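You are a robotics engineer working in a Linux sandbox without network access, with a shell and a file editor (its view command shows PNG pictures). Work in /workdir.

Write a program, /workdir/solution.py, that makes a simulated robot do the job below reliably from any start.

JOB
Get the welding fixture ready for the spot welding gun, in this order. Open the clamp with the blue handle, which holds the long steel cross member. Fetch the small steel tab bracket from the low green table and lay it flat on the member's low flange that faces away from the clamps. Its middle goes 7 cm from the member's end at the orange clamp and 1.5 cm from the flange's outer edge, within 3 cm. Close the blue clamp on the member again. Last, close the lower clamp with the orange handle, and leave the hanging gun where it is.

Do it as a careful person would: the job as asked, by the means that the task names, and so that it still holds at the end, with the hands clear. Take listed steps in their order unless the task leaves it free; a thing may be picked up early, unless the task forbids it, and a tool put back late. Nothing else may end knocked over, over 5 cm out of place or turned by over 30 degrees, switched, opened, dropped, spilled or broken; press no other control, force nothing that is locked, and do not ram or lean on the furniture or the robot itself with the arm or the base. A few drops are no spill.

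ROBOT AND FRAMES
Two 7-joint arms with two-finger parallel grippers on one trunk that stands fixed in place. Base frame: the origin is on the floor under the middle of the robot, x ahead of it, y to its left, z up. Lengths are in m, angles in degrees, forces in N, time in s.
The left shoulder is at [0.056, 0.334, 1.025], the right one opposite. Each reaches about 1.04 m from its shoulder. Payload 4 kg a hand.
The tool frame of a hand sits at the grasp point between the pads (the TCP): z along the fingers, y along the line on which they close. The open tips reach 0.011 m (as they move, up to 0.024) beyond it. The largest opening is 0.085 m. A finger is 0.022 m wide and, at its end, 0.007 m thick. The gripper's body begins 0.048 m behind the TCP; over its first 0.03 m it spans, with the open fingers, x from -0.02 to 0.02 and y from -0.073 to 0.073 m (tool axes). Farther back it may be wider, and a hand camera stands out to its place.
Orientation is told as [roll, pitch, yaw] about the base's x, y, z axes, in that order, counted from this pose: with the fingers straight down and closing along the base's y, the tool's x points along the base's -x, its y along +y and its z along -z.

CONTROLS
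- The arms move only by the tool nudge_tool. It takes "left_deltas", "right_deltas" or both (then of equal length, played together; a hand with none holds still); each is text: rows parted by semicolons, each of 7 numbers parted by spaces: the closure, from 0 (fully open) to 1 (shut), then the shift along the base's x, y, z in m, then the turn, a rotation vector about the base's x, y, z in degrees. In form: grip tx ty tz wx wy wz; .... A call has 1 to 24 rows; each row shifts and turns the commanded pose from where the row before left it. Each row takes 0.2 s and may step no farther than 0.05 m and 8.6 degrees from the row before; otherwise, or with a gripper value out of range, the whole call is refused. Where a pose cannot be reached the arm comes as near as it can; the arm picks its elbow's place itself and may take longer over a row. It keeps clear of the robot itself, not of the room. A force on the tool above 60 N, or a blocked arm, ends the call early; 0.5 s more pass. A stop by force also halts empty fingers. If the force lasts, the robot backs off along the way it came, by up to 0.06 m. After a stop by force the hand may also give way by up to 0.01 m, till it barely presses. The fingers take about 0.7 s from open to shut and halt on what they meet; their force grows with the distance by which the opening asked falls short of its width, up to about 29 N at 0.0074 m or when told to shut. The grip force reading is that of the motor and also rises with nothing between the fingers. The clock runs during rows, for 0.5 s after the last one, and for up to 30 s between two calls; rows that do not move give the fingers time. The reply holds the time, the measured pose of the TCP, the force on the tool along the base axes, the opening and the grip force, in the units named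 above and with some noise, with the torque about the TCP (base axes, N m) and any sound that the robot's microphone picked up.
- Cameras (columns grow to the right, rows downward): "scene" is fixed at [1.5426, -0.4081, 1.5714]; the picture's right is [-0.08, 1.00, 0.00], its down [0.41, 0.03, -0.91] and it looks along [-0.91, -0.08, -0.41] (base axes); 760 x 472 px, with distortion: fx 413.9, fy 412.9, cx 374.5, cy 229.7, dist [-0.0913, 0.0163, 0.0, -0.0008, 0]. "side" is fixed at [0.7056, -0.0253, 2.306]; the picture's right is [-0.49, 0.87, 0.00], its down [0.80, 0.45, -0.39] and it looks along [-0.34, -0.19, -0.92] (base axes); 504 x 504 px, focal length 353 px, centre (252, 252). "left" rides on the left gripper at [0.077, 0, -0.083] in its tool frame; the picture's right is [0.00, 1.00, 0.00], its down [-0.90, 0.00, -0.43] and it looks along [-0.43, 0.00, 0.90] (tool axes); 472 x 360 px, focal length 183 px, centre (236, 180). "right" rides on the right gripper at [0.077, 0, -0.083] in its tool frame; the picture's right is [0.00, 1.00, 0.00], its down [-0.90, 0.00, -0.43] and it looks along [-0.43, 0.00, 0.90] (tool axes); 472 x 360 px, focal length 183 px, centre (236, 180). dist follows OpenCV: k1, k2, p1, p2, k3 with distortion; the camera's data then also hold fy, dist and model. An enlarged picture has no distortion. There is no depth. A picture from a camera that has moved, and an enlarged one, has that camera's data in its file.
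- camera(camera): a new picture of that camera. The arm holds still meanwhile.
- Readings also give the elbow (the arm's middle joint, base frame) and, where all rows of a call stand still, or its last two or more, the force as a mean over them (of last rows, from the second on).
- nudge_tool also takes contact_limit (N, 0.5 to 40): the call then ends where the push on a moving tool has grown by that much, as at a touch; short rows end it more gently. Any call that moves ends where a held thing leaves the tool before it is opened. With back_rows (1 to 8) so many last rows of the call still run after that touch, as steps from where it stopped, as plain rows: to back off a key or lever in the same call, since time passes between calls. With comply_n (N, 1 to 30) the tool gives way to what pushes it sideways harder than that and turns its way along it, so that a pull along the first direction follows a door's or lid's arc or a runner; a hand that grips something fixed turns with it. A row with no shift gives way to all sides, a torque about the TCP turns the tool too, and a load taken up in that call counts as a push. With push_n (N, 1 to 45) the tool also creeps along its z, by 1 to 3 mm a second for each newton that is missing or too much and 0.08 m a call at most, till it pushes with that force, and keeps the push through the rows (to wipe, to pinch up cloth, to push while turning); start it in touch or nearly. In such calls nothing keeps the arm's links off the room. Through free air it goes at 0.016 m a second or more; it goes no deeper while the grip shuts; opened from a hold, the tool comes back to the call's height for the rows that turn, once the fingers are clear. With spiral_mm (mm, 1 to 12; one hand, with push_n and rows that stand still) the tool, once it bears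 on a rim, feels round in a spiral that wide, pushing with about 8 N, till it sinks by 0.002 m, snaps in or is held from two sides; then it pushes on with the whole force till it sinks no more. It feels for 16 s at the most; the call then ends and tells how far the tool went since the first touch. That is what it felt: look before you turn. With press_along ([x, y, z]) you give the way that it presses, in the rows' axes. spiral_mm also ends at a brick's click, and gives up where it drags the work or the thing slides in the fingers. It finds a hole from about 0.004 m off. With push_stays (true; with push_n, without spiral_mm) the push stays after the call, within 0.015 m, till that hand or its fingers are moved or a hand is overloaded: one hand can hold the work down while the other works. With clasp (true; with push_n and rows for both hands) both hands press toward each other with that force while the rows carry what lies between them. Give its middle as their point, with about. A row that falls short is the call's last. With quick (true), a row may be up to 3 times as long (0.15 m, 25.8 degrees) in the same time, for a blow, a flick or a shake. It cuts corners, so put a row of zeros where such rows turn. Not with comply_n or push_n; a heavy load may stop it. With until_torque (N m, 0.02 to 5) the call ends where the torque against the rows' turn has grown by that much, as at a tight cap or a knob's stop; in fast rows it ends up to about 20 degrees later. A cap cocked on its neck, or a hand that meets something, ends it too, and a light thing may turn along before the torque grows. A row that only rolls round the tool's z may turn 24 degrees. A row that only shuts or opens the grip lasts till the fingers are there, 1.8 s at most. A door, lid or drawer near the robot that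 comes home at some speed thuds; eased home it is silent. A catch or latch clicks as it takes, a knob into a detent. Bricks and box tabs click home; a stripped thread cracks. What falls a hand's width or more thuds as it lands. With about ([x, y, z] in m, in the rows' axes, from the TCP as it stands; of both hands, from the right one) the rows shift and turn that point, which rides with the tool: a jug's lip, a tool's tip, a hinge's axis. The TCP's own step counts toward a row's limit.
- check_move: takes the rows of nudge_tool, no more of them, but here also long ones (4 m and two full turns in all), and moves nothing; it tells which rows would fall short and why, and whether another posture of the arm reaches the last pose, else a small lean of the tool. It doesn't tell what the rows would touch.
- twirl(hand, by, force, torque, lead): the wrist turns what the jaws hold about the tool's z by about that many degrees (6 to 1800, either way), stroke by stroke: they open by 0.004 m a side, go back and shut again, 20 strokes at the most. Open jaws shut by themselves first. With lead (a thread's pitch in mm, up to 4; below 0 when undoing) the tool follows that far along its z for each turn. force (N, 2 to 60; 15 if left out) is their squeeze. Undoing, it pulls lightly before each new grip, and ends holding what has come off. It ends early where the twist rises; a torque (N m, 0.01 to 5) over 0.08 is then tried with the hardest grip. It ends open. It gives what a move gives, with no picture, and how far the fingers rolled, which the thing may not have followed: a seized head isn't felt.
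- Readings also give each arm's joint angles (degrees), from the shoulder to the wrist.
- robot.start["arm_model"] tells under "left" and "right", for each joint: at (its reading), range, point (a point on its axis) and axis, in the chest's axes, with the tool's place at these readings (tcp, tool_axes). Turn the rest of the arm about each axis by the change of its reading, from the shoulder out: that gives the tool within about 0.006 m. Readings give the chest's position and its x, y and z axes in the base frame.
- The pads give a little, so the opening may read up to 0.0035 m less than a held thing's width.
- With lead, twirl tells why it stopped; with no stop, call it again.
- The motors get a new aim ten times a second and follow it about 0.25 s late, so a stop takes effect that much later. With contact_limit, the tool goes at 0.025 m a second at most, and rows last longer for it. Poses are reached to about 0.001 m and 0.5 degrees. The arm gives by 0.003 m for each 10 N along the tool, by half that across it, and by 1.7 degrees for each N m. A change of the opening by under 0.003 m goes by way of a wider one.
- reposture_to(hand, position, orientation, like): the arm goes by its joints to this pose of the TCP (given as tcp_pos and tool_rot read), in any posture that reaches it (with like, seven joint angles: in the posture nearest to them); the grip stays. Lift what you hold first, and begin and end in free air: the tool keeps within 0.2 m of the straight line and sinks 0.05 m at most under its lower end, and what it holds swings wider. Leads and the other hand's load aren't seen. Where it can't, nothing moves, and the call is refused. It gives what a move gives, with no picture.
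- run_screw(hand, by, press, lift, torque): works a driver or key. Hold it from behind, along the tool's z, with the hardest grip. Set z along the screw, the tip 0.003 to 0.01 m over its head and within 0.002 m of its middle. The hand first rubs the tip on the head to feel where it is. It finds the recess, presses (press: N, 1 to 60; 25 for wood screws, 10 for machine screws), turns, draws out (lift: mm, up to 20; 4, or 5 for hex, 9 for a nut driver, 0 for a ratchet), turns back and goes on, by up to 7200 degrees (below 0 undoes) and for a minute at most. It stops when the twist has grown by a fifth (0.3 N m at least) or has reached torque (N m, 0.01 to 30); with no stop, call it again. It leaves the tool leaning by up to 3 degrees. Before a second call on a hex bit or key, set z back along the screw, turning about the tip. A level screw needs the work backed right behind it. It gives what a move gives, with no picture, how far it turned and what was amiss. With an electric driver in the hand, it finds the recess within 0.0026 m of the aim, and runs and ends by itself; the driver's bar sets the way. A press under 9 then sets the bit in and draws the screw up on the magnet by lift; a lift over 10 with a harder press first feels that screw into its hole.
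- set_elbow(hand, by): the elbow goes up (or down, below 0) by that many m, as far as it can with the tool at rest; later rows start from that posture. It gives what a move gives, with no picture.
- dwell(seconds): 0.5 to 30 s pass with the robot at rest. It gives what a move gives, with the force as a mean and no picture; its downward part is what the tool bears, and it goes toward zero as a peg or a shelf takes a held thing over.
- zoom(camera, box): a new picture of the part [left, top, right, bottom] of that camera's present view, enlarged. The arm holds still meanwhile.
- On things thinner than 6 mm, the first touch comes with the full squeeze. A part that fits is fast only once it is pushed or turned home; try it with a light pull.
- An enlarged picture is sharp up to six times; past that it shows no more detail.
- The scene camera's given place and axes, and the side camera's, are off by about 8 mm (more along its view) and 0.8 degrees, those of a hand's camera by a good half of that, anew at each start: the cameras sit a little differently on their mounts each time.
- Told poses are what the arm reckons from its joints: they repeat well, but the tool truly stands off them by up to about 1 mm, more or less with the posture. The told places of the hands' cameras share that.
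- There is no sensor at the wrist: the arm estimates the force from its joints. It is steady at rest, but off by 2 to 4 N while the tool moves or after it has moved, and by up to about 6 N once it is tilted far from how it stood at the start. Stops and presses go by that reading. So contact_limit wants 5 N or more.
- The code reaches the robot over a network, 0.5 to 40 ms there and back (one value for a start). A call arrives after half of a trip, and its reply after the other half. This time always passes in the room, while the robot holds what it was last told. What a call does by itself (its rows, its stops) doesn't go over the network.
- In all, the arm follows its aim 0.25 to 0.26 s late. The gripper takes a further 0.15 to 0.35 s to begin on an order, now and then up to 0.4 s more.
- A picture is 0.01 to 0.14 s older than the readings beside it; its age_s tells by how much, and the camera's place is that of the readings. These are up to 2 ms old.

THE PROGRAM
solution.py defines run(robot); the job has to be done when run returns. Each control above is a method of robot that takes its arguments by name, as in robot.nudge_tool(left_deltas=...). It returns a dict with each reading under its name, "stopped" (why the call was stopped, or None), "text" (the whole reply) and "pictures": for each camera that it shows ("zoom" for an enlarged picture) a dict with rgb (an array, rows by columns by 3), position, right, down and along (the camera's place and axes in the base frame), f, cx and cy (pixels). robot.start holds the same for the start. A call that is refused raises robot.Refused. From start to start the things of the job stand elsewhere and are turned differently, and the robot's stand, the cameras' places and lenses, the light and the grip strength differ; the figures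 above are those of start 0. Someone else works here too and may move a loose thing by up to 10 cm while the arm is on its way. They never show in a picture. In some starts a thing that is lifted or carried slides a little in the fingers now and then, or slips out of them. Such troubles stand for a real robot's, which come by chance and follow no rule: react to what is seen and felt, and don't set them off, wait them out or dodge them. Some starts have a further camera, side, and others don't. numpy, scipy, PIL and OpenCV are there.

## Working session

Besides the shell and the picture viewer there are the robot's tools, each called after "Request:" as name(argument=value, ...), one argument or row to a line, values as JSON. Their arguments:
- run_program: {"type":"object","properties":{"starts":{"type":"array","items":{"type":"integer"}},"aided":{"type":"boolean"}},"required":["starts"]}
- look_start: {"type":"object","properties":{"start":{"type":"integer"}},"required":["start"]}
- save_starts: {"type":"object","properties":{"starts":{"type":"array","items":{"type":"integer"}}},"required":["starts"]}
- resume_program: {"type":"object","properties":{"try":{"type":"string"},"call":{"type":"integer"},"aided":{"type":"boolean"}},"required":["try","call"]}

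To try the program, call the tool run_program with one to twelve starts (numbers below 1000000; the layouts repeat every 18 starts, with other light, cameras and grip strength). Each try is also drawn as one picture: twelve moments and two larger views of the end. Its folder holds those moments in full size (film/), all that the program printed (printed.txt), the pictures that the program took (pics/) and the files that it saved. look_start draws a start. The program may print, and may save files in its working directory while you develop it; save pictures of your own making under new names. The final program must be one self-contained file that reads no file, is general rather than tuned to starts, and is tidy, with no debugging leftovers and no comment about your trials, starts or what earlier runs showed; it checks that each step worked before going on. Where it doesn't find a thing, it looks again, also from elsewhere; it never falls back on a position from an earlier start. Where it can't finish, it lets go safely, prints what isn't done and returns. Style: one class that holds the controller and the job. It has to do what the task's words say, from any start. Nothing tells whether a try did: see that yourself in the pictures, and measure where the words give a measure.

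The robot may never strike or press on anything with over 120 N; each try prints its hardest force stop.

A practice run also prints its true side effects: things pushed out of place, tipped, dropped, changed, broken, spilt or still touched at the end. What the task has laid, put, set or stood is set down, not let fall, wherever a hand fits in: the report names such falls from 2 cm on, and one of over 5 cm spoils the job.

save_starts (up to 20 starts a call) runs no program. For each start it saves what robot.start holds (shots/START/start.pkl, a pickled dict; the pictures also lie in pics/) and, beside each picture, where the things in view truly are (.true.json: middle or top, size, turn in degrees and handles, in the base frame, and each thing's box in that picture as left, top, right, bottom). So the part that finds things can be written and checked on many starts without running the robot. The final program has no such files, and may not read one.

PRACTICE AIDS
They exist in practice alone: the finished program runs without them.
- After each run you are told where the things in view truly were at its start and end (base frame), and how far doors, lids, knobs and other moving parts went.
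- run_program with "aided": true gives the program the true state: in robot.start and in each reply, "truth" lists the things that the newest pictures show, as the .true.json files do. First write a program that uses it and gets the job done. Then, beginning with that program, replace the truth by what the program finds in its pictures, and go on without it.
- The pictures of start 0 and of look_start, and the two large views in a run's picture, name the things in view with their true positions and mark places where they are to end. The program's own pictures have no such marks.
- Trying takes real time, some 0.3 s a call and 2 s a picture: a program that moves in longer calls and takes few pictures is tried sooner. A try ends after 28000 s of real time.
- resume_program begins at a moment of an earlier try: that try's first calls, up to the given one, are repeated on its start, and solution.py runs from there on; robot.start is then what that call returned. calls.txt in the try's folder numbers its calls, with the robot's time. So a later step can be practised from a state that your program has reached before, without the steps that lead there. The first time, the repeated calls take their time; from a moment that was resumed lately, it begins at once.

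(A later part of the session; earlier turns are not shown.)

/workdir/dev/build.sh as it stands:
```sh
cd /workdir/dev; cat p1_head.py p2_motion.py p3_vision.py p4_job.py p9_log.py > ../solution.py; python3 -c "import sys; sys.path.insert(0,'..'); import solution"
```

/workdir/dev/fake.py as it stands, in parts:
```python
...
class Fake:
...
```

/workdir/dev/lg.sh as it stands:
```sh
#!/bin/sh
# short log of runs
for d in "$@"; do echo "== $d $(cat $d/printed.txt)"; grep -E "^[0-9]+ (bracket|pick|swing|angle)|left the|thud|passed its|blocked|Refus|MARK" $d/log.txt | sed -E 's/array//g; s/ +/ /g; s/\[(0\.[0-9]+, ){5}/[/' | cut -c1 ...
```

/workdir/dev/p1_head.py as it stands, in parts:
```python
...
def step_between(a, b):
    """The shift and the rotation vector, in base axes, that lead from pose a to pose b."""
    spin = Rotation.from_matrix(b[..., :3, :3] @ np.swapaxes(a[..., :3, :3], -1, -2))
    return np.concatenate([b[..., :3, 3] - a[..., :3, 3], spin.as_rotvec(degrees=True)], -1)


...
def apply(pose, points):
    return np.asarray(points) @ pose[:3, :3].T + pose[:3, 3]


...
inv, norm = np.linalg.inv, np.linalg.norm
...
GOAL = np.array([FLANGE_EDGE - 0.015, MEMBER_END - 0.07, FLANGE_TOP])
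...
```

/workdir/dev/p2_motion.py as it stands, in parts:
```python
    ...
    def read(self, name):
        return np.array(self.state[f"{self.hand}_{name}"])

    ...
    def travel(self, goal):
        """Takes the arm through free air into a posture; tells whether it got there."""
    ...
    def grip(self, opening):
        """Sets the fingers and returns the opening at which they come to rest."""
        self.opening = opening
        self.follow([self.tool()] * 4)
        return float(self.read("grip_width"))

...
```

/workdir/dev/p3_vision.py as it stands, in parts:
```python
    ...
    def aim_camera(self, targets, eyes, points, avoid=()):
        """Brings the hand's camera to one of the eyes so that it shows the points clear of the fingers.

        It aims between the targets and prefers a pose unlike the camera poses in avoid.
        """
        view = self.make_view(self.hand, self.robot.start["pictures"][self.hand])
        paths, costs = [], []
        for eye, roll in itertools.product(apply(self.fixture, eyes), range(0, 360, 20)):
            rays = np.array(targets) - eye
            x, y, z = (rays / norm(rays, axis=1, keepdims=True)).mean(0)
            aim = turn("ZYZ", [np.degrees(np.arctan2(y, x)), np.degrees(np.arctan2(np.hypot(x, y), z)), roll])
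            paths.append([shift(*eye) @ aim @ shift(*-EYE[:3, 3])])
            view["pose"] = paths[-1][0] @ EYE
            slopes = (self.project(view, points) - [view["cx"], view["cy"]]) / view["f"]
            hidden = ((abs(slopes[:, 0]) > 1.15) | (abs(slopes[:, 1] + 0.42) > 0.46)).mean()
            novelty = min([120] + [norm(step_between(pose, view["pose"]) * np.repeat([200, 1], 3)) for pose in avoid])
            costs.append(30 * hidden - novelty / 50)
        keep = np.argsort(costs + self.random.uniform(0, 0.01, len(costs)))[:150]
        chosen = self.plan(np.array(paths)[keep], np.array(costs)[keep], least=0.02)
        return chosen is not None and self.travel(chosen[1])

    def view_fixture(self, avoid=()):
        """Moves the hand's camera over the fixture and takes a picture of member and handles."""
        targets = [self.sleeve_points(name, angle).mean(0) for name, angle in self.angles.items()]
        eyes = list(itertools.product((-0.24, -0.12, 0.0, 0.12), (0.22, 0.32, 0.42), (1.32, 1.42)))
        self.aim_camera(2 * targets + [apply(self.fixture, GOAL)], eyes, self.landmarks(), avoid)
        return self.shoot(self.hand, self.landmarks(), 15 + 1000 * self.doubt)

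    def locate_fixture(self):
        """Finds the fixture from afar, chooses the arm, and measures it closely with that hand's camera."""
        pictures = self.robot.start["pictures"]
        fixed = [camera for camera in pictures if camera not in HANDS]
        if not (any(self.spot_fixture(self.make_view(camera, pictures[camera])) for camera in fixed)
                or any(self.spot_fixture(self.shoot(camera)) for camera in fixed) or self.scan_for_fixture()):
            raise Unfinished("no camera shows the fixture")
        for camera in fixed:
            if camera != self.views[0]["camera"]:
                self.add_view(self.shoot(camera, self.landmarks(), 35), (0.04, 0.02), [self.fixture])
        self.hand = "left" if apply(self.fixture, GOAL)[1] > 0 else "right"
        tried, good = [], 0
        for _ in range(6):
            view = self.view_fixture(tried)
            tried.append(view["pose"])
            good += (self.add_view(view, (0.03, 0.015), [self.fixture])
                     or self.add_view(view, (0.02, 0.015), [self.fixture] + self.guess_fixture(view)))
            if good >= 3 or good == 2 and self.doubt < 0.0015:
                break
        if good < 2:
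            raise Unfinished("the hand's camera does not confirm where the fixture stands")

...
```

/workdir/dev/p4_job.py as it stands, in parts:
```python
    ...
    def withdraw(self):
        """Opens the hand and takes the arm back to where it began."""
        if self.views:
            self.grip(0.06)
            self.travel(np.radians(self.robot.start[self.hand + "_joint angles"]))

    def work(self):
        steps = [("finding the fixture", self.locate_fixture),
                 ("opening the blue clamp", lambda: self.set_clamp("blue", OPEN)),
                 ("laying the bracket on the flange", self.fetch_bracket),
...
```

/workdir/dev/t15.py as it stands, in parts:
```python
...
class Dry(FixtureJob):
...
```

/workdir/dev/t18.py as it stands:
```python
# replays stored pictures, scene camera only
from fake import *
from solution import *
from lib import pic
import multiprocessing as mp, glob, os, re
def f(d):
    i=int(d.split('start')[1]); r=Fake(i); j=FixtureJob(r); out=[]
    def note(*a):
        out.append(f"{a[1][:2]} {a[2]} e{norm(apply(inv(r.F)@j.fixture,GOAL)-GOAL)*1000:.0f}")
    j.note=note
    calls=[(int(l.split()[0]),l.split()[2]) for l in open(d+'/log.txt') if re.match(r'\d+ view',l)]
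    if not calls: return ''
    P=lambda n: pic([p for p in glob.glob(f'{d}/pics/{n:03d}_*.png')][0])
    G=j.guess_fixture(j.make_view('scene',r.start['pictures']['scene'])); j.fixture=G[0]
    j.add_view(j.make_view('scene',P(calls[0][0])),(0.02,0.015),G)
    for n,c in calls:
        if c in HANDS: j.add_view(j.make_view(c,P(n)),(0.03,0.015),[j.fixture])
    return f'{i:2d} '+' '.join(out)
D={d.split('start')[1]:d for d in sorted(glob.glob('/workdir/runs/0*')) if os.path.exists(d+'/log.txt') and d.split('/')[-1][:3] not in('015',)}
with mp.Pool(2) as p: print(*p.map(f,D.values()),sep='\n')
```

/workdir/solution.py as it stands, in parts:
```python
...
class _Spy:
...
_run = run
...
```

```bash
cd /workdir/dev; sed -i "s/        if c in HANDS: j.add_view/        if c in HANDS and glob.glob(f'{d}\/pics\/{n:03d}_*.png'): j.add_view/" t18.py; time python3 t18.py
```

```text
 0 sc [1.31, 1.31, 1.31, 1.31, 1.31, 1.33] e8 ri [1.48] e6
 3 sc [1.39, 1.39, 1.39, 0.27, 0.45, 1.37] e12 le [1.47] e8
 4 sc [1.48, 1.48, 1.48, 1.0, 1.48, 0.39] e32
 9 sc [1.5, 1.5, 1.5, 0.99, 0.33, 1.5] e15 le [1.5] e9
 1 sc [1.01, 0.99, 0.85, 1.01, 0.99, 0.28] e18 ri [1.5] e4
 2 sc [1.2, 0.7, 0.54, 1.2, 1.2, 1.2] e15 ri [1.45] e6
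 5 sc [1.31, 0.43, 1.31, 1.31, 0.09, 1.31] e13 ri [1.41] e6
 6 sc [1.16, 1.41, 0.16, 0.94, -0.17, 1.16] e23 ri [1.41] e7
 7 sc [1.43, 1.43, 1.43, 1.43, 1.43, 1.43] e23 le [1.5] e8
11 sc [1.41, 0.1, 1.17, 0.71, 1.41, 1.41] e5 ri [1.41] e6
12 sc [1.44, 1.44, 1.44, 1.44, 0.43, 0.29] e3 le [1.41] e3
17 sc [1.46, 1.46, 1.46, 1.46, 0.78, 1.46] e21
 8 sc [1.37, 0.15, 1.37, 1.37, 1.37, 0.86] e24 ri [1.48] e4
13 sc [1.48, 1.48, 1.48, 1.28, 1.48, -0.04] e10 le [1.5] e11
14 sc [1.37, 1.37, 1.37, 1.37, 1.37, 0.39] e18 ri [1.48] e3
15 sc [1.41, 1.41, 1.41, 1.0, 1.41, 0.4] e1 ri [1.48] e6
16 sc [1.43, 1.43, 1.43, 1.43, 0.46, 1.03] e10 ri [1.48] e6
22 sc [1.19, 1.19, 1.19, 1.17, 1.19, 0.72] e5
24 sc [1.24, 0.39, 0.4, 1.24, 1.24, 0.62] e18
27 sc [1.46, 1.46, 1.46, 0.94, 1.46, -0.03] e6 le [1.41] e5
28 sc [1.37, 1.37, 1.37, 1.37, 1.37, 0.51] e14 ri [1.48] e9
35 sc [1.22, 0.85, 0.83, 0.55, 0.46, 1.1] e9
53 sc [1.5, 1.5, 0.67, 1.5, 1.1, 0.37] e10
18 sc [1.5, 1.5, 0.89, 0.47, 1.5, -0.13] e8 ri [0.53] e8 ri [0.56] e8 ri [1.5] e13
19 sc [1.41, 1.41, 1.41, 1.41, 0.6, 1.41] e9 ri [1.41] e6
21 sc [1.48, 1.48, 1.48, 0.37, 1.48, 0.39] e24 le [1.41] e3 le [1.5] e2
30 sc [1.39, 1.39, 1.39, 1.39, 1.31, 0.47] e23 le [1.48] e9
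real	0m24.117s
user	0m40.511s
sys	0m1.722s
```

```bash
cd /workdir/dev; cat > p9_noside.py <<'EOF'
def run(robot):
    s = _Spy(robot); s.start = dict(s.start); s.start['pictures'] = {k: v for k, v in s.start['pictures'].items() if k != 'side'}
    _run(s)
EOF
sh build.sh; cat p9_noside.py >> ../solution.py
```

```text
(no output)
```

Request:
run_program(
  starts=[18,22,35,37],
  aided=true,
)

```text
start 18: the program ran to its end; ended at 186 s after 74 calls; force stops 0; side effects: none; picture: runs/022_start18/film.png
truly, at the start (base frame, m): blue clamp handle middle [0.451, -0.75, 1.278], turned to -0.0 degrees (shut 0.0, open 88.0); steel tab bracket middle [0.664, -0.513, 0.591], turned 90.0 degrees; weld spot on the fixture's member top [0.638, -0.622, 1.068], turned 90.0 degrees; orange clamp handle middle [0.463, -0.407, 0.88], turned to 88.0 degrees (shut 0.0, open 88.0); rack roller middle [0.625, 0.573, 0.882], turned to 0.0 degrees (shut 0.0, open 360.0); rack roller middle [0.625, 0.67, 0.903], turned to 0.0 degrees (shut 0.0, open 360.0); rack roller middle [0.625, 0.475, 0.861], turned to -2.0 degrees (shut 0.0, open 360.0); blue clamp arm middle [0.539, -0.75, 1.185], turned to -0.2 degrees (shut -3.0, open 91.0); orange clamp arm middle [0.463, -0.488, 0.936], turned to 88.0 degrees (shut -3.0, open 91.0); rack roller middle [0.625, 0.768, 0.924], turned to 0.0 degrees (shut 0.0, open 360.0); steel cross member middle [0.58, -0.71, 1.084], turned 90.0 degrees; rack roller middle [0.625, 0.377, 0.841], turned to -1.9 degrees (shut 0.0, open 360.0)
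truly, at the end (base frame, m): blue clamp handle middle [0.451, -0.75, 1.278], turned to -0.0 degrees (shut 0.0, open 88.0); steel tab bracket middle [0.637, -0.62, 1.078], turned 89.0 degrees; weld spot on the fixture's member top [0.638, -0.622, 1.068], turned 90.0 degrees; orange clamp handle middle [0.463, -0.486, 0.954], turned to -0.0 degrees (shut 0.0, open 88.0); rack roller middle [0.625, 0.573, 0.882], turned to 0.0 degrees (shut 0.0, open 360.0); rack roller middle [0.625, 0.67, 0.903], turned to 0.0 degrees (shut 0.0, open 360.0); rack roller middle [0.625, 0.475, 0.861], turned to -2.0 degrees (shut 0.0, open 360.0); blue clamp arm middle [0.539, -0.75, 1.185], turned to -0.2 degrees (shut -3.0, open 91.0); orange clamp arm middle [0.463, -0.545, 0.875], turned to -0.6 degrees (shut -3.0, open 91.0); rack roller middle [0.625, 0.768, 0.924], turned to 0.0 degrees (shut 0.0, open 360.0); steel cross member middle [0.58, -0.71, 1.084], turned 90.0 degrees; rack roller middle [0.625, 0.377, 0.841], turned to -1.9 degrees (shut 0.0, open 360.0)
truly, parts that move: blue clamp handle turns from 0 (shut) to 88 (open) degrees: -0 at the start, -0 to 86.6 on the way, -0 at the end; orange clamp handle turns from 0 (shut) to 88 (open) degrees: 88 at the start, -0 to 88 on the way, -0 at the end; rack roller turns from 0 (shut) to 360 (open) degrees: 0 at the start, 0 to 0 on the way, 0 at the end; rack roller turns from 0 (shut) to 360 (open) degrees: 0 at the start, 0 to 0 on the way, 0 at the end; rack roller turns from 0 (shut) to 360 (open) degrees: -2 at the start, -2 to -2 on the way, -2 at the end; blue clamp arm turns from -3 (shut) to 91 (open) degrees: -0.2 at the start, -0.2 to 85.8 on the way, -0.2 at the end; orange clamp arm turns from -3 (shut)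 to 91 (open) degrees: 88 at the start, -0.6 to 88 on the way, -0.6 at the end; rack roller turns from 0 (shut) to 360 (open) degrees: 0 at the start, 0 to 0 on the way, 0 at the end

start 22: the program ran to its end; ended at 199 s after 75 calls; force stops 0; side effects: none; picture: runs/022_start22/film.png
truly, at the start (base frame, m): blue clamp handle middle [0.501, -0.6, 1.278], turned to -0.0 degrees (shut 0.0, open 88.0); steel tab bracket middle [0.796, -0.408, 0.591], turned 90.0 degrees; weld spot on the fixture's member top [0.688, -0.472, 1.068], turned 90.0 degrees; orange clamp handle middle [0.513, -0.257, 0.88], turned to 88.0 degrees (shut 0.0, open 88.0); orange clamp arm middle [0.513, -0.338, 0.936], turned to 88.0 degrees (shut -3.0, open 91.0); steel cross member middle [0.63, -0.56, 1.084], turned 90.0 degrees; blue clamp arm middle [0.589, -0.6, 1.185], turned to -0.2 degrees (shut -3.0, open 91.0)
truly, at the end (base frame, m): blue clamp handle middle [0.501, -0.6, 1.278], turned to -0.0 degrees (shut 0.0, open 88.0); steel tab bracket middle [0.688, -0.469, 1.078], turned 89.0 degrees; weld spot on the fixture's member top [0.688, -0.472, 1.068], turned 90.0 degrees; orange clamp handle middle [0.513, -0.336, 0.954], turned to -0.0 degrees (shut 0.0, open 88.0); orange clamp arm middle [0.513, -0.395, 0.875], turned to -0.6 degrees (shut -3.0, open 91.0); steel cross member middle [0.63, -0.56, 1.084], turned 90.0 degrees; blue clamp arm middle [0.589, -0.6, 1.185], turned to -0.2 degrees (shut -3.0, open 91.0)
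truly, parts that move: blue clamp handle turns from 0 (shut) to 88 (open) degrees: -0 at the start, -0 to 87.9 on the way, -0 at the end; orange clamp handle turns from 0 (shut) to 88 (open) degrees: 88 at the start, -0 to 88 on the way, -0 at the end; orange clamp arm turns from -3 (shut) to 91 (open) degrees: 88 at the start, -0.6 to 88 on the way, -0.6 at the end; blue clamp arm turns from -3 (shut) to 91 (open) degrees: -0.2 at the start, -0.2 to 87.8 on the way, -0.2 at the end; rack roller turns from 0 (shut) to 360 (open) degrees: -1.7 at the start, -1.7 to -1.7 on the way, -1.7 at the end

start 35: the program ran to its end; ended at 220 s after 84 calls; force stops 0; side effects: none; picture: runs/022_start35/film.png
truly, at the start (base frame, m): blue clamp handle middle [0.451, -0.45, 1.278], turned to -0.0 degrees (shut 0.0, open 88.0); steel tab bracket middle [0.66, -0.232, 0.591], turned 90.0 degrees; weld spot on the fixture's member top [0.638, -0.322, 1.068], turned 90.0 degrees; orange clamp handle middle [0.463, -0.107, 0.88], turned to 88.0 degrees (shut 0.0, open 88.0); rack roller middle [0.625, 0.286, 0.757], turned to -1.7 degrees (shut 0.0, open 360.0); rack roller middle [0.625, 0.384, 0.778], turned to -1.8 degrees (shut 0.0, open 360.0); large blue tote middle [0.665, 0.517, 0.918], turned 82.0 degrees; black crate middle [0.68, 0.456, 1.454], turned 68.0 degrees; blue clamp arm middle [0.539, -0.45, 1.185], turned to -0.2 degrees (shut -3.0, open 91.0); rack roller middle [0.625, 0.481, 0.799], turned to -1.8 degrees (shut 0.0, open 360.0)
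truly, at the end (base frame, m): blue clamp handle middle [0.451, -0.45, 1.278], turned to -0.0 degrees (shut 0.0, open 88.0); steel tab bracket middle [0.641, -0.319, 1.078], turned 90.0 degrees; weld spot on the fixture's member top [0.638, -0.322, 1.068], turned 90.0 degrees; orange clamp handle middle [0.463, -0.186, 0.954], turned to 0.0 degrees (shut 0.0, open 88.0); rack roller middle [0.625, 0.286, 0.757], turned to -1.7 degrees (shut 0.0, open 360.0); rack roller middle [0.625, 0.384, 0.778], turned to -1.8 degrees (shut 0.0, open 360.0); large blue tote middle [0.665, 0.517, 0.918], turned 82.0 degrees; black crate middle [0.68, 0.456, 1.454], turned 68.0 degrees; blue clamp arm middle [0.539, -0.45, 1.185], turned to -0.2 degrees (shut -3.0, open 91.0); rack roller middle [0.625, 0.481, 0.799], turned to -1.8 degrees (shut 0.0, open 360.0)
truly, parts that move: blue clamp handle turns from 0 (shut) to 88 (open) degrees: -0 at the start, -0 to 88 on the way, -0 at the end; orange clamp handle turns from 0 (shut) to 88 (open) degrees: 88 at the start, -0 to 88 on the way, 0 at the end; rack roller turns from 0 (shut) to 360 (open) degrees: -1.7 at the start, -1.7 to -1.7 on the way, -1.7 at the end; rack roller turns from 0 (shut) to 360 (open) degrees: -1.8 at the start, -1.8 to -1.8 on the way, -1.8 at the end; blue clamp arm turns from -3 (shut) to 91 (open) degrees: -0.2 at the start, -0.2 to 88 on the way, -0.2 at the end; rack roller turns from 0 (shut) to 360 (open) degrees: -1.8 at the start, -1.8 to -1.8 on the way, -1.8 at the end; orange clamp arm turns from -3 (shut) to 91 (open) degrees: 88 at the start, -0.6 to 88 on the way, -0.6 at the end

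start 37: the program ran to its end; ended at 171 s after 72 calls; force stops 0; side effects: none; picture: runs/022_start37/film.png
truly, at the start (base frame, m): blue clamp handle middle [0.451, -0.65, 1.278], turned to -0.0 degrees (shut 0.0, open 88.0); steel tab bracket middle [0.787, -0.459, 0.591], turned 90.0 degrees; weld spot on the fixture's member top [0.638, -0.522, 1.068], turned 90.0 degrees; orange clamp handle middle [0.463, -0.307, 0.88], turned to 88.0 degrees (shut 0.0, open 88.0); rack roller middle [0.625, 0.584, 0.43], turned to 0.0 degrees (shut 0.0, open 360.0); rack roller middle [0.625, 0.485, 0.421], turned to 0.0 degrees (shut 0.0, open 360.0); rack roller middle [0.625, 0.684, 0.439], turned to 0.0 degrees (shut 0.0, open 360.0); blue clamp arm middle [0.539, -0.65, 1.185], turned to -0.2 degrees (shut -3.0, open 91.0); rack roller middle [0.625, 0.385, 0.412], turned to 0.0 degrees (shut 0.0, open 360.0); steel cross member middle [0.58, -0.61, 1.084], turned 90.0 degrees; rack roller middle [0.625, 0.783, 0.447], turned to 0.0 degrees (shut 0.0, open 360.0); orange clamp arm middle [0.463, -0.388, 0.936], turned to 88.0 degrees (shut -3.0, open 91.0); rack roller middle [0.625, 0.285, 0.404], turned to 0.0 degrees (shut 0.0, open 360.0)
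truly, at the end (base frame, m): blue clamp handle middle [0.451, -0.65, 1.278], turned to -0.0 degrees (shut 0.0, open 88.0); steel tab bracket middle [0.638, -0.521, 1.078], turned 89.0 degrees; weld spot on the fixture's member top [0.638, -0.522, 1.068], turned 90.0 degrees; orange clamp handle middle [0.463, -0.386, 0.954], turned to 0.0 degrees (shut 0.0, open 88.0); rack roller middle [0.625, 0.584, 0.43], turned to 0.0 degrees (shut 0.0, open 360.0); rack roller middle [0.625, 0.485, 0.421], turned to 0.0 degrees (shut 0.0, open 360.0); rack roller middle [0.625, 0.684, 0.439], turned to 0.0 degrees (shut 0.0, open 360.0); blue clamp arm middle [0.539, -0.65, 1.185], turned to -0.2 degrees (shut -3.0, open 91.0); rack roller middle [0.625, 0.385, 0.412], turned to 0.0 degrees (shut 0.0, open 360.0); steel cross member middle [0.58, -0.61, 1.084], turned 90.0 degrees; rack roller middle [0.625, 0.783, 0.447], turned to 0.0 degrees (shut 0.0, open 360.0); orange clamp arm middle [0.463, -0.445, 0.875], turned to -0.6 degrees (shut -3.0, open 91.0); rack roller middle [0.625, 0.285, 0.404], turned to 0.0 degrees (shut 0.0, open 360.0)
truly, parts that move: blue clamp handle turns from 0 (shut) to 88 (open) degrees: -0 at the start, -0 to 88 on the way, -0 at the end; orange clamp handle turns from 0 (shut) to 88 (open) degrees: 88 at the start, 0 to 88 on the way, 0 at the end; rack roller turns from 0 (shut) to 360 (open) degrees: 0 at the start, 0 to 0 on the way, 0 at the end; rack roller turns from 0 (shut) to 360 (open) degrees: 0 at the start, 0 to 0 on the way, 0 at the end; rack roller turns from 0 (shut) to 360 (open) degrees: 0 at the start, 0 to 0 on the way, 0 at the end; blue clamp arm turns from -3 (shut) to 91 (open) degrees: -0.2 at the start, -0.2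 to 88 on the way, -0.2 at the end; rack roller turns from 0 (shut) to 360 (open) degrees: 0 at the start, 0 to 0 on the way, 0 at the end; rack roller turns from 0 (shut) to 360 (open) degrees: 0 at the start, 0 to 0 on the way, 0 at the end
```

```bash
cd /workdir/runs; W=170 sh ../dev/lg.sh 022_start18 022_start22; grep -h view 022_*/log.txt | sed -E 's/ +/ /g' | cut -c1-110
```

```text
== 022_start18 
9 swing blue 88.0 (-105, 75, 75, 180)
21 angle blue right 88.0 0.77 TRUE 86.6
25 bracket (([0.218, 0.238, 0.591]), 89.3, 0.0) [0.34, 0.39, 0.65] ERR [-0.1 2.1 4.2] 90.0 0 AT [0.218 0.236 0.587]
25 pick (False, -15, 0, 20, 0) 0 [0.19 0.13 1.07]
29 bracket (([0.217, 0.237, 0.591]), 89.7, 0.2) near 0.63 ERR [-1.3 1.5 4.1] 90.0 0 AT [0.218 0.236 0.587]
35 bracket (([0.265, 0.19 , 1.081]), 90.3, 8.4) in hand 0.77 [0.0, 0.0, -0.003, 1.493, 1.856, 0.515] ERR [-1.5 1.6 2.7] 90.0 6 AT [0.267 0.188 1.078]
37 bracket (([0.19 , 0.13 , 1.111]), 90.2, 2.4) in hand 0.7 [0.0, -0.0, 0.001, -1.513, 0.777, 0.274] ERR [-1.1 1.9 3.6] 89.0 1 AT [0.191 0.129 1.108]
42 bracket (([0.191, 0.129, 1.078]), 89.0, 0.2) near 0.62 ERR [-1.5 0.3 4.6] 89.0 0 AT [0.192 0.129 1.074]
43 swing blue 0.0 (-90, 48, 35, 0)
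55 angle blue right -2.5 0.85 TRUE -0.0
56 swing orange 0.0 (0, 45, -60, 0)
66 angle orange right 0.5 0.63 TRUE -0.0
68 angle orange right -0.5 0.91 TRUE -0.0
70 bracket (([0.191, 0.133, 1.079]), 89.1, 0.2) flange 0.56 ERR [-1. 3.9 5. ] 89.0 0 AT [0.192 0.129 1.074]
72 angle blue right -1.5 0.89 TRUE -0.0
72 angle orange right -0.5 0.82 TRUE -0.0
== 022_start22 
9 swing blue 88.0 (-90, 75, 75, 180)
20 angle blue right 88.5 0.65 TRUE 87.9
23 angle blue right 87.5 0.75 TRUE 87.9
26 bracket (([0.298, 0.191, 0.591]), 90.7, 0.1) [0.4, 0.41, 0.66] ERR [ 2.3 0.9 -0.2] 90.0 0 AT [0.295 0.19 0.591]
26 pick (False, -20, 0, 15, 0) 0 [0.19 0.13 1.07]
30 bracket (([0.297, 0.189, 0.591]), 90.0, 0.3) near 0.65 ERR [ 1.3 -0.7 -0.3] 90.0 0 AT [0.295 0.19 0.591]
36 bracket (([0.272, 0.185, 1.079]), 90.1, 7.4) in hand 0.8 [0.0, -0.0, -0.002, -3.395, 2.05, 0.501] ERR [1.6 1.9 1.9] 89.0 4 AT [0.27 0.183 1.077]
38 bracket (([0.189, 0.131, 1.112]), 90.6, 5.2) in hand 0.65 [-0.0, 0.0, 0.001, -1.109, 0.528, 0.43] ERR [1.7 2.4 3. ] 89.0 0 AT [0.188 0.129 1.109]
43 bracket (([0.19 , 0.128, 1.079]), 88.4, 0.1) near 0.52 ERR [ 2.6 -0.4 0.5] 89.0 0 AT [0.188 0.129 1.078]
44 swing blue 0.0 (-90, 75, 75, 180)
57 angle blue right -1.5 0.81 TRUE -0.0
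58 swing orange 0.0 (0, 45, -60, 180)
68 angle orange right -1.5 0.84 TRUE -0.0
71 bracket (([0.189, 0.129, 1.079]), 89.9, 0.2) flange 0.61 ERR [1.9 0.2 0.7] 89.0 0 AT [0.188 0.129 1.078]
73 angle blue right 0.0 0.89 TRUE -0.0
73 angle orange right -0.5 0.87 TRUE -0.0
1 view scene [1.5, 1.5, 0.89, 0.47, 1.5, -0.13] 0.0233 ERR [-1.4 7.3 -1.6] 0.04 mount [ 0. -6. -1.5 0.8 -0.2 0
3 view right [1.48] 0.0081 ERR [-9.4 6.3 1.8] -0.23 mount [ 2.5 -2.3 2.6 -0.6 -0.1 0.1]
6 view right [1.48] 0.004 ERR [-5. 1.7 4. ] -0.43 mount [ 0.5 0.1 5.2 -0.5 -0.5 -0. ]
8 view right [1.48] 0.004 ERR [-5.1 1.4 4.2] -0.52 mount [ 0.6 -0.1 5.2 -0.5 -0.6 -0. ]
1 view scene [1.19, 1.19, 1.19, 1.17, 1.19, 0.72] 0.0246 ERR [ 0.2 4.6 -1.6] -0.53 mount [-0. -6. -2.1 0.3 -0.
3 view right [1.48] 0.0081 ERR [-0.6 0.6 0.7] -0.49 mount [ 1.7 -1.8 1.3 -0.4 0.1 0.4]
6 view right [1.47] 0.0042 ERR [ 0.1 2.1 -0.1] -0.32 mount [ 3.9 -1.7 1.1 -0.5 0.1 0.2]
8 view right [1.47] 0.0041 ERR [ 0.4 2.3 -0.2] -0.25 mount [ 4. -1.5 1.2 -0.5 0.1 0.1]
1 view scene [1.22, 0.85, 0.8, 0.55, 0.46, 1.1] 0.0184 ERR [-8.3 3.5 0.9] -0.41 mount [-0. 3.4 0.8 -0.5 -0. 0.
4 view right [1.47] 0.0077 ERR [-4.9 4.8 0.7] -0.22 mount [ 0.5 1. -0.2 -0. -0.3 0.4]
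8 view right [1.39] 0.004 ERR [-2.7 3.7 2.2] -0.1 mount [ 2. -1.1 0.4 -0.1 -0.3 0.5]
10 view right [1.48] 0.0029 ERR [ 1.8 1.5 -1.8] -0.02 mount [ 2. -2.3 6.5 -0.2 -0.3 0.4]
1 view scene [1.48, 1.48, 1.48, 0.98, 1.48, 0.45] 0.0236 ERR [ 3. 6.9 -0.6] 0.06 mount [-0. -2.3 -0.6 -0.1 -0.
3 view right [1.48] 0.0082 ERR [-0.4 7.4 -2.2] -0.25 mount [-0.5 1.7 -0.4 -0.1 0.1 0. ]
6 view right [1.5] 0.0042 ERR [ 0.4 1.1 -1.9] -0.24 mount [-3.1 1. -0.9 0. -0.2 -0.1]
8 view right [1.48] 0.0033 ERR [-0.1 0.5 -1.8] -0.55 mount [-3.9 2. 0.5 0.3 -0.2 0.2]
```

View /workdir/runs/022_start22/film.png

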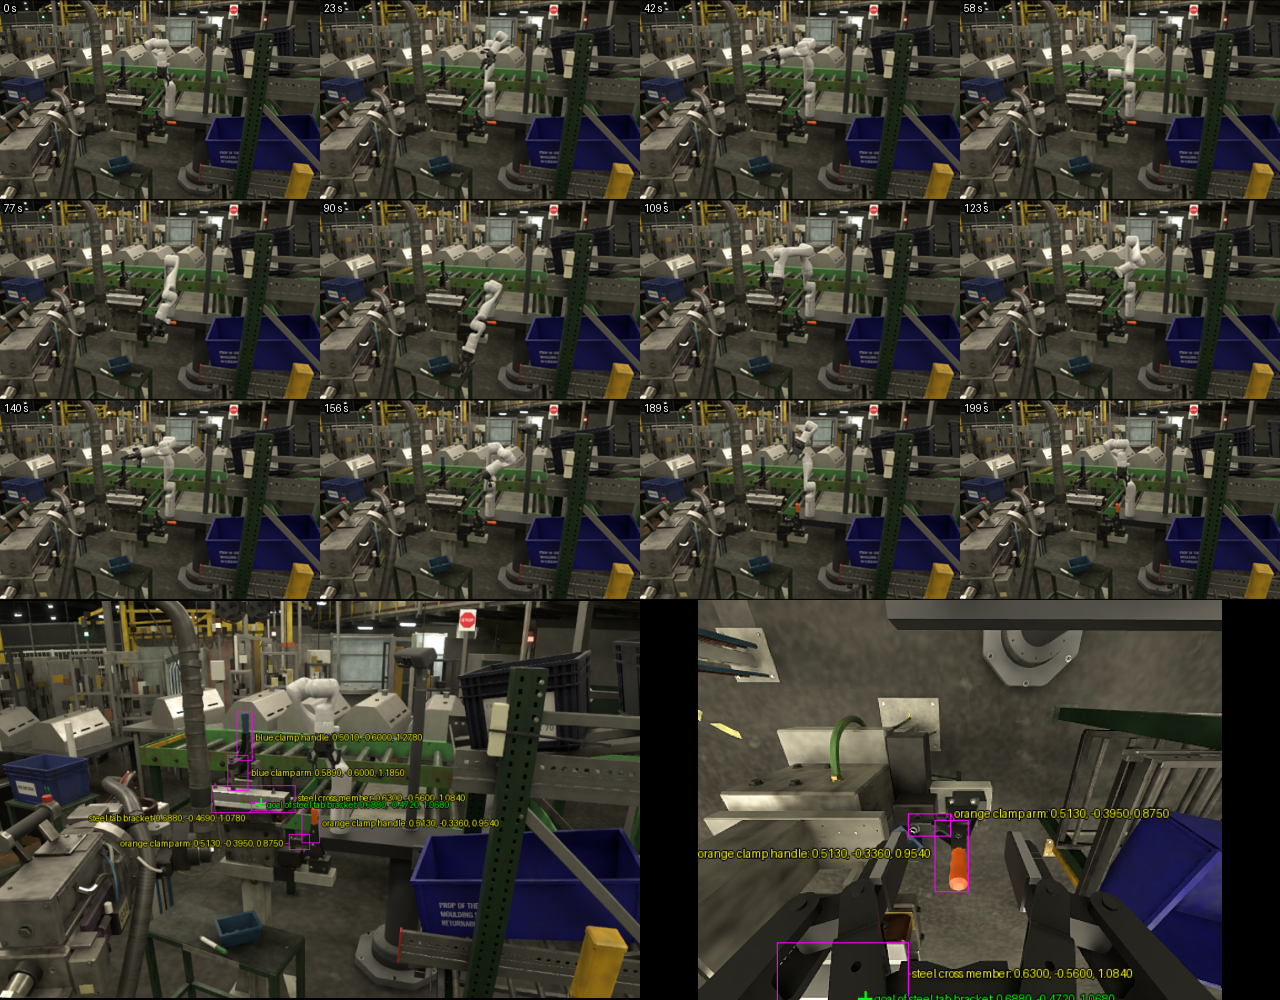

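```bash
cd /workdir/dev; cat > t19.py <<'EOF'
from t15 import *
def f(i):
    r=Fake(i); r.s['stopped']=None; j=Dry(r); j.fixture=r.F; j.hand='left' if apply(j.fixture,GOAL)[1]>0 else 'right'
    j.plans=[];j.hops=0;j.ev=[];j.len=[]; j.stage='v'; tried=[]; j.doubt=.012 if i<18 else .023; o=[]
    for k in range(3):
        tried.append(j.view_fixture(tried)['pose']); j.doubt=.0075 if k==0 else .004
        s=np.linalg.svd(np.mean(tried,0)[:3,:3])[1]; o.append(round(5*float(norm(s/np.sqrt(1+50*(1-s*s)))),1))
    return i,o,j.hops,j.len,[int(p[0]*1000) for p in j.plans],j.ev
import multiprocessing as mp
with mp.Pool(2) as p: print(*p.map(f,(0,1,4,17,3,9,18,19,22,35,21,27)),sep='\n')
EOF
sh build.sh; python3 t19.py
python3 - <<'EOF'
s=open('p3_vision.py').read()
s=s.replace('''            novelty = min([120] + [norm(step_between(pose, view["pose"]) * np.repeat([200, 1], 3)) for pose in avoid])
            costs.append(30 * hidden - novelty / 50)
''','''            # An error of the camera's mount stays unnoticed along any axis that all its poses share.
            shared = np.linalg.svd(np.mean([*avoid, view["pose"]], 0)[:3, :3])[1]
            costs.append(30 * hidden + 4 * norm(shared / np.sqrt(51 - 50 * shared ** 2)))
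''')
open('p3_vision.py','w').write(s)
EOF
sh build.sh; echo; python3 t19.py
```

```text
(0, [8.7, 5.0, 2.8], 3, [0.7, 2.3, 2.1], [45, 45, 45], [])
(1, [8.7, 5.0, 4.7], 4, [1.0, 2.8, 0.5], [45, 45, 45], [])
(4, [8.7, 5.0, 4.5], 5, [1.6, 3.4, 0.6], [45, 45, 45], [])
(17, [8.7, 5.0, 5.0], 5, [2.7, 3.7, 0.1], [45, 45, 45], [])
(3, [8.7, 5.0, 4.0], 7, [5.9, 2.8, 3.7], [45, 45, 45], [])
(9, [8.7, 5.0, 3.6], 3, [1.5, 4.5, 0.9], [45, 45, 45], [])
(18, [8.7, 5.0, 2.8], 3, [0.7, 2.3, 2.1], [45, 45, 45], [])
(19, [8.7, 5.0, 4.7], 4, [1.0, 2.8, 0.5], [45, 45, 45], [])
(22, [8.7, 5.0, 5.0], 4, [5.6, 2.7, 0.0], [45, 45, 45], [])
(35, [8.7, 5.0, 4.4], 6, [2.9, 3.2, 3.9], [45, 45, 45], [])
(21, [8.7, 5.0, 3.6], 4, [1.1, 4.3, 4.2], [45, 45, 45], [])
(27, [8.7, 5.0, 3.6], 3, [1.5, 4.5, 0.9], [45, 45, 45], [])

(0, [8.7, 5.0, 2.8], 3, [0.7, 2.3, 2.4], [45, 45, 45], [])
(1, [8.7, 5.0, 3.9], 3, [1.0, 2.6, 3.3], [45, 45, 45], [])
(4, [8.7, 5.0, 4.5], 4, [1.6, 2.9, 0.7], [45, 45, 45], [])
(17, [8.7, 5.0, 5.0], 5, [2.7, 3.8, 0.4], [45, 45, 45], [])
(3, [8.7, 6.1, 5.2], 6, [5.9, 1.6, 0.9], [45, 45, 45], [])
(9, [8.7, 5.0, 3.6], 3, [1.5, 4.5, 0.9], [45, 45, 45], [])
(18, [8.7, 5.0, 2.8], 3, [0.7, 2.3, 2.4], [45, 45, 45], [])
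(19, [8.7, 5.0, 3.9], 3, [1.0, 2.6, 3.3], [45, 45, 45], [])
(22, [8.7, 5.0, 3.3], 4, [5.6, 2.8, 3.3], [45, 45, 45], [])
(35, [8.7, 5.0, 4.4], 6, [2.9, 3.1, 3.7], [45, 45, 45], [])
(21, [8.7, 6.3, 5.2], 4, [1.1, 2.5, 1.3], [45, 45, 45], [])
(27, [8.7, 5.0, 3.6], 3, [1.5, 4.5, 0.9], [45, 45, 45], [])
```

```bash
cd /workdir/dev; python3 - <<'EOF'
s=open('p3_vision.py').read()
s=s.replace("costs.append(30 * hidden + 4 * norm(shared","costs.append(30 * hidden + 10 * norm(shared")
s=s.replace("[:150]","[:200]")
s=s.replace("(-0.24, -0.12, 0.0, 0.12), (0.22, 0.32, 0.42), (1.32, 1.42)","(-0.24, -0.12, 0.0, 0.12, 0.24), (0.22, 0.32, 0.42), (1.32, 1.42)")
open('p3_vision.py','w').write(s)
EOF
sh build.sh; python3 t19.py
```

```text
(0, [8.7, 5.0, 2.8], 4, [0.7, 2.4, 2.3], [45, 45, 45], [])
(1, [8.7, 5.0, 3.9], 3, [1.0, 2.8, 3.1], [45, 45, 45], [])
(4, [8.7, 5.0, 3.4], 5, [2.4, 3.8, 1.0], [45, 45, 45], [])
(17, [8.7, 5.0, 4.2], 7, [2.6, 3.8, 3.7], [38, 45, 45], [])
(3, [8.7, 5.0, 2.8], 4, [6.0, 3.6, 4.3], [45, 45, 45], [])
(9, [8.7, 5.0, 2.8], 3, [1.3, 4.5, 2.5], [45, 45, 45], [])
(18, [8.7, 5.0, 2.8], 4, [0.7, 2.4, 2.3], [45, 45, 45], [])
(19, [8.7, 5.0, 3.9], 3, [1.0, 2.8, 3.1], [45, 45, 45], [])
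(22, [8.7, 5.0, 3.4], 9, [2.1, 3.8, 1.0], [45, 45, 45], [])
(35, [8.7, 5.0, 3.1], 5, [3.0, 3.7, 3.1], [45, 45, 45], [])
(21, [8.7, 6.1, 3.6], 4, [1.8, 0.9, 3.5], [45, 45, 45], [])
(27, [8.7, 5.0, 2.8], 3, [1.3, 4.5, 2.5], [45, 45, 45], [])
```

```bash
cd /workdir/dev; python3 - <<'EOF'
s=open('p3_vision.py').read()
s=s.replace("if good >= 3 or good == 2 and self.doubt < 0.0015:","if good == 4 or good >= 2 and self.doubt < 0.003:")
open('p3_vision.py','w').write(s)
s=open('p4_job.py').read()
s=s.replace('''        if self.views:
            self.grip(0.06)
            self.travel(np.radians(self.robot.start[self.hand + "_joint angles"]))
''','''        try:
            if self.views:
                self.grip(0.06)
                self.travel(np.radians(self.robot.start[self.hand + "_joint angles"]))
        except self.robot.Refused as reason:
            print(f"The arm stays where it is ({reason}).")
''')
open('p4_job.py','w').write(s)
EOF
sh build.sh
```

```text
(no output)
```

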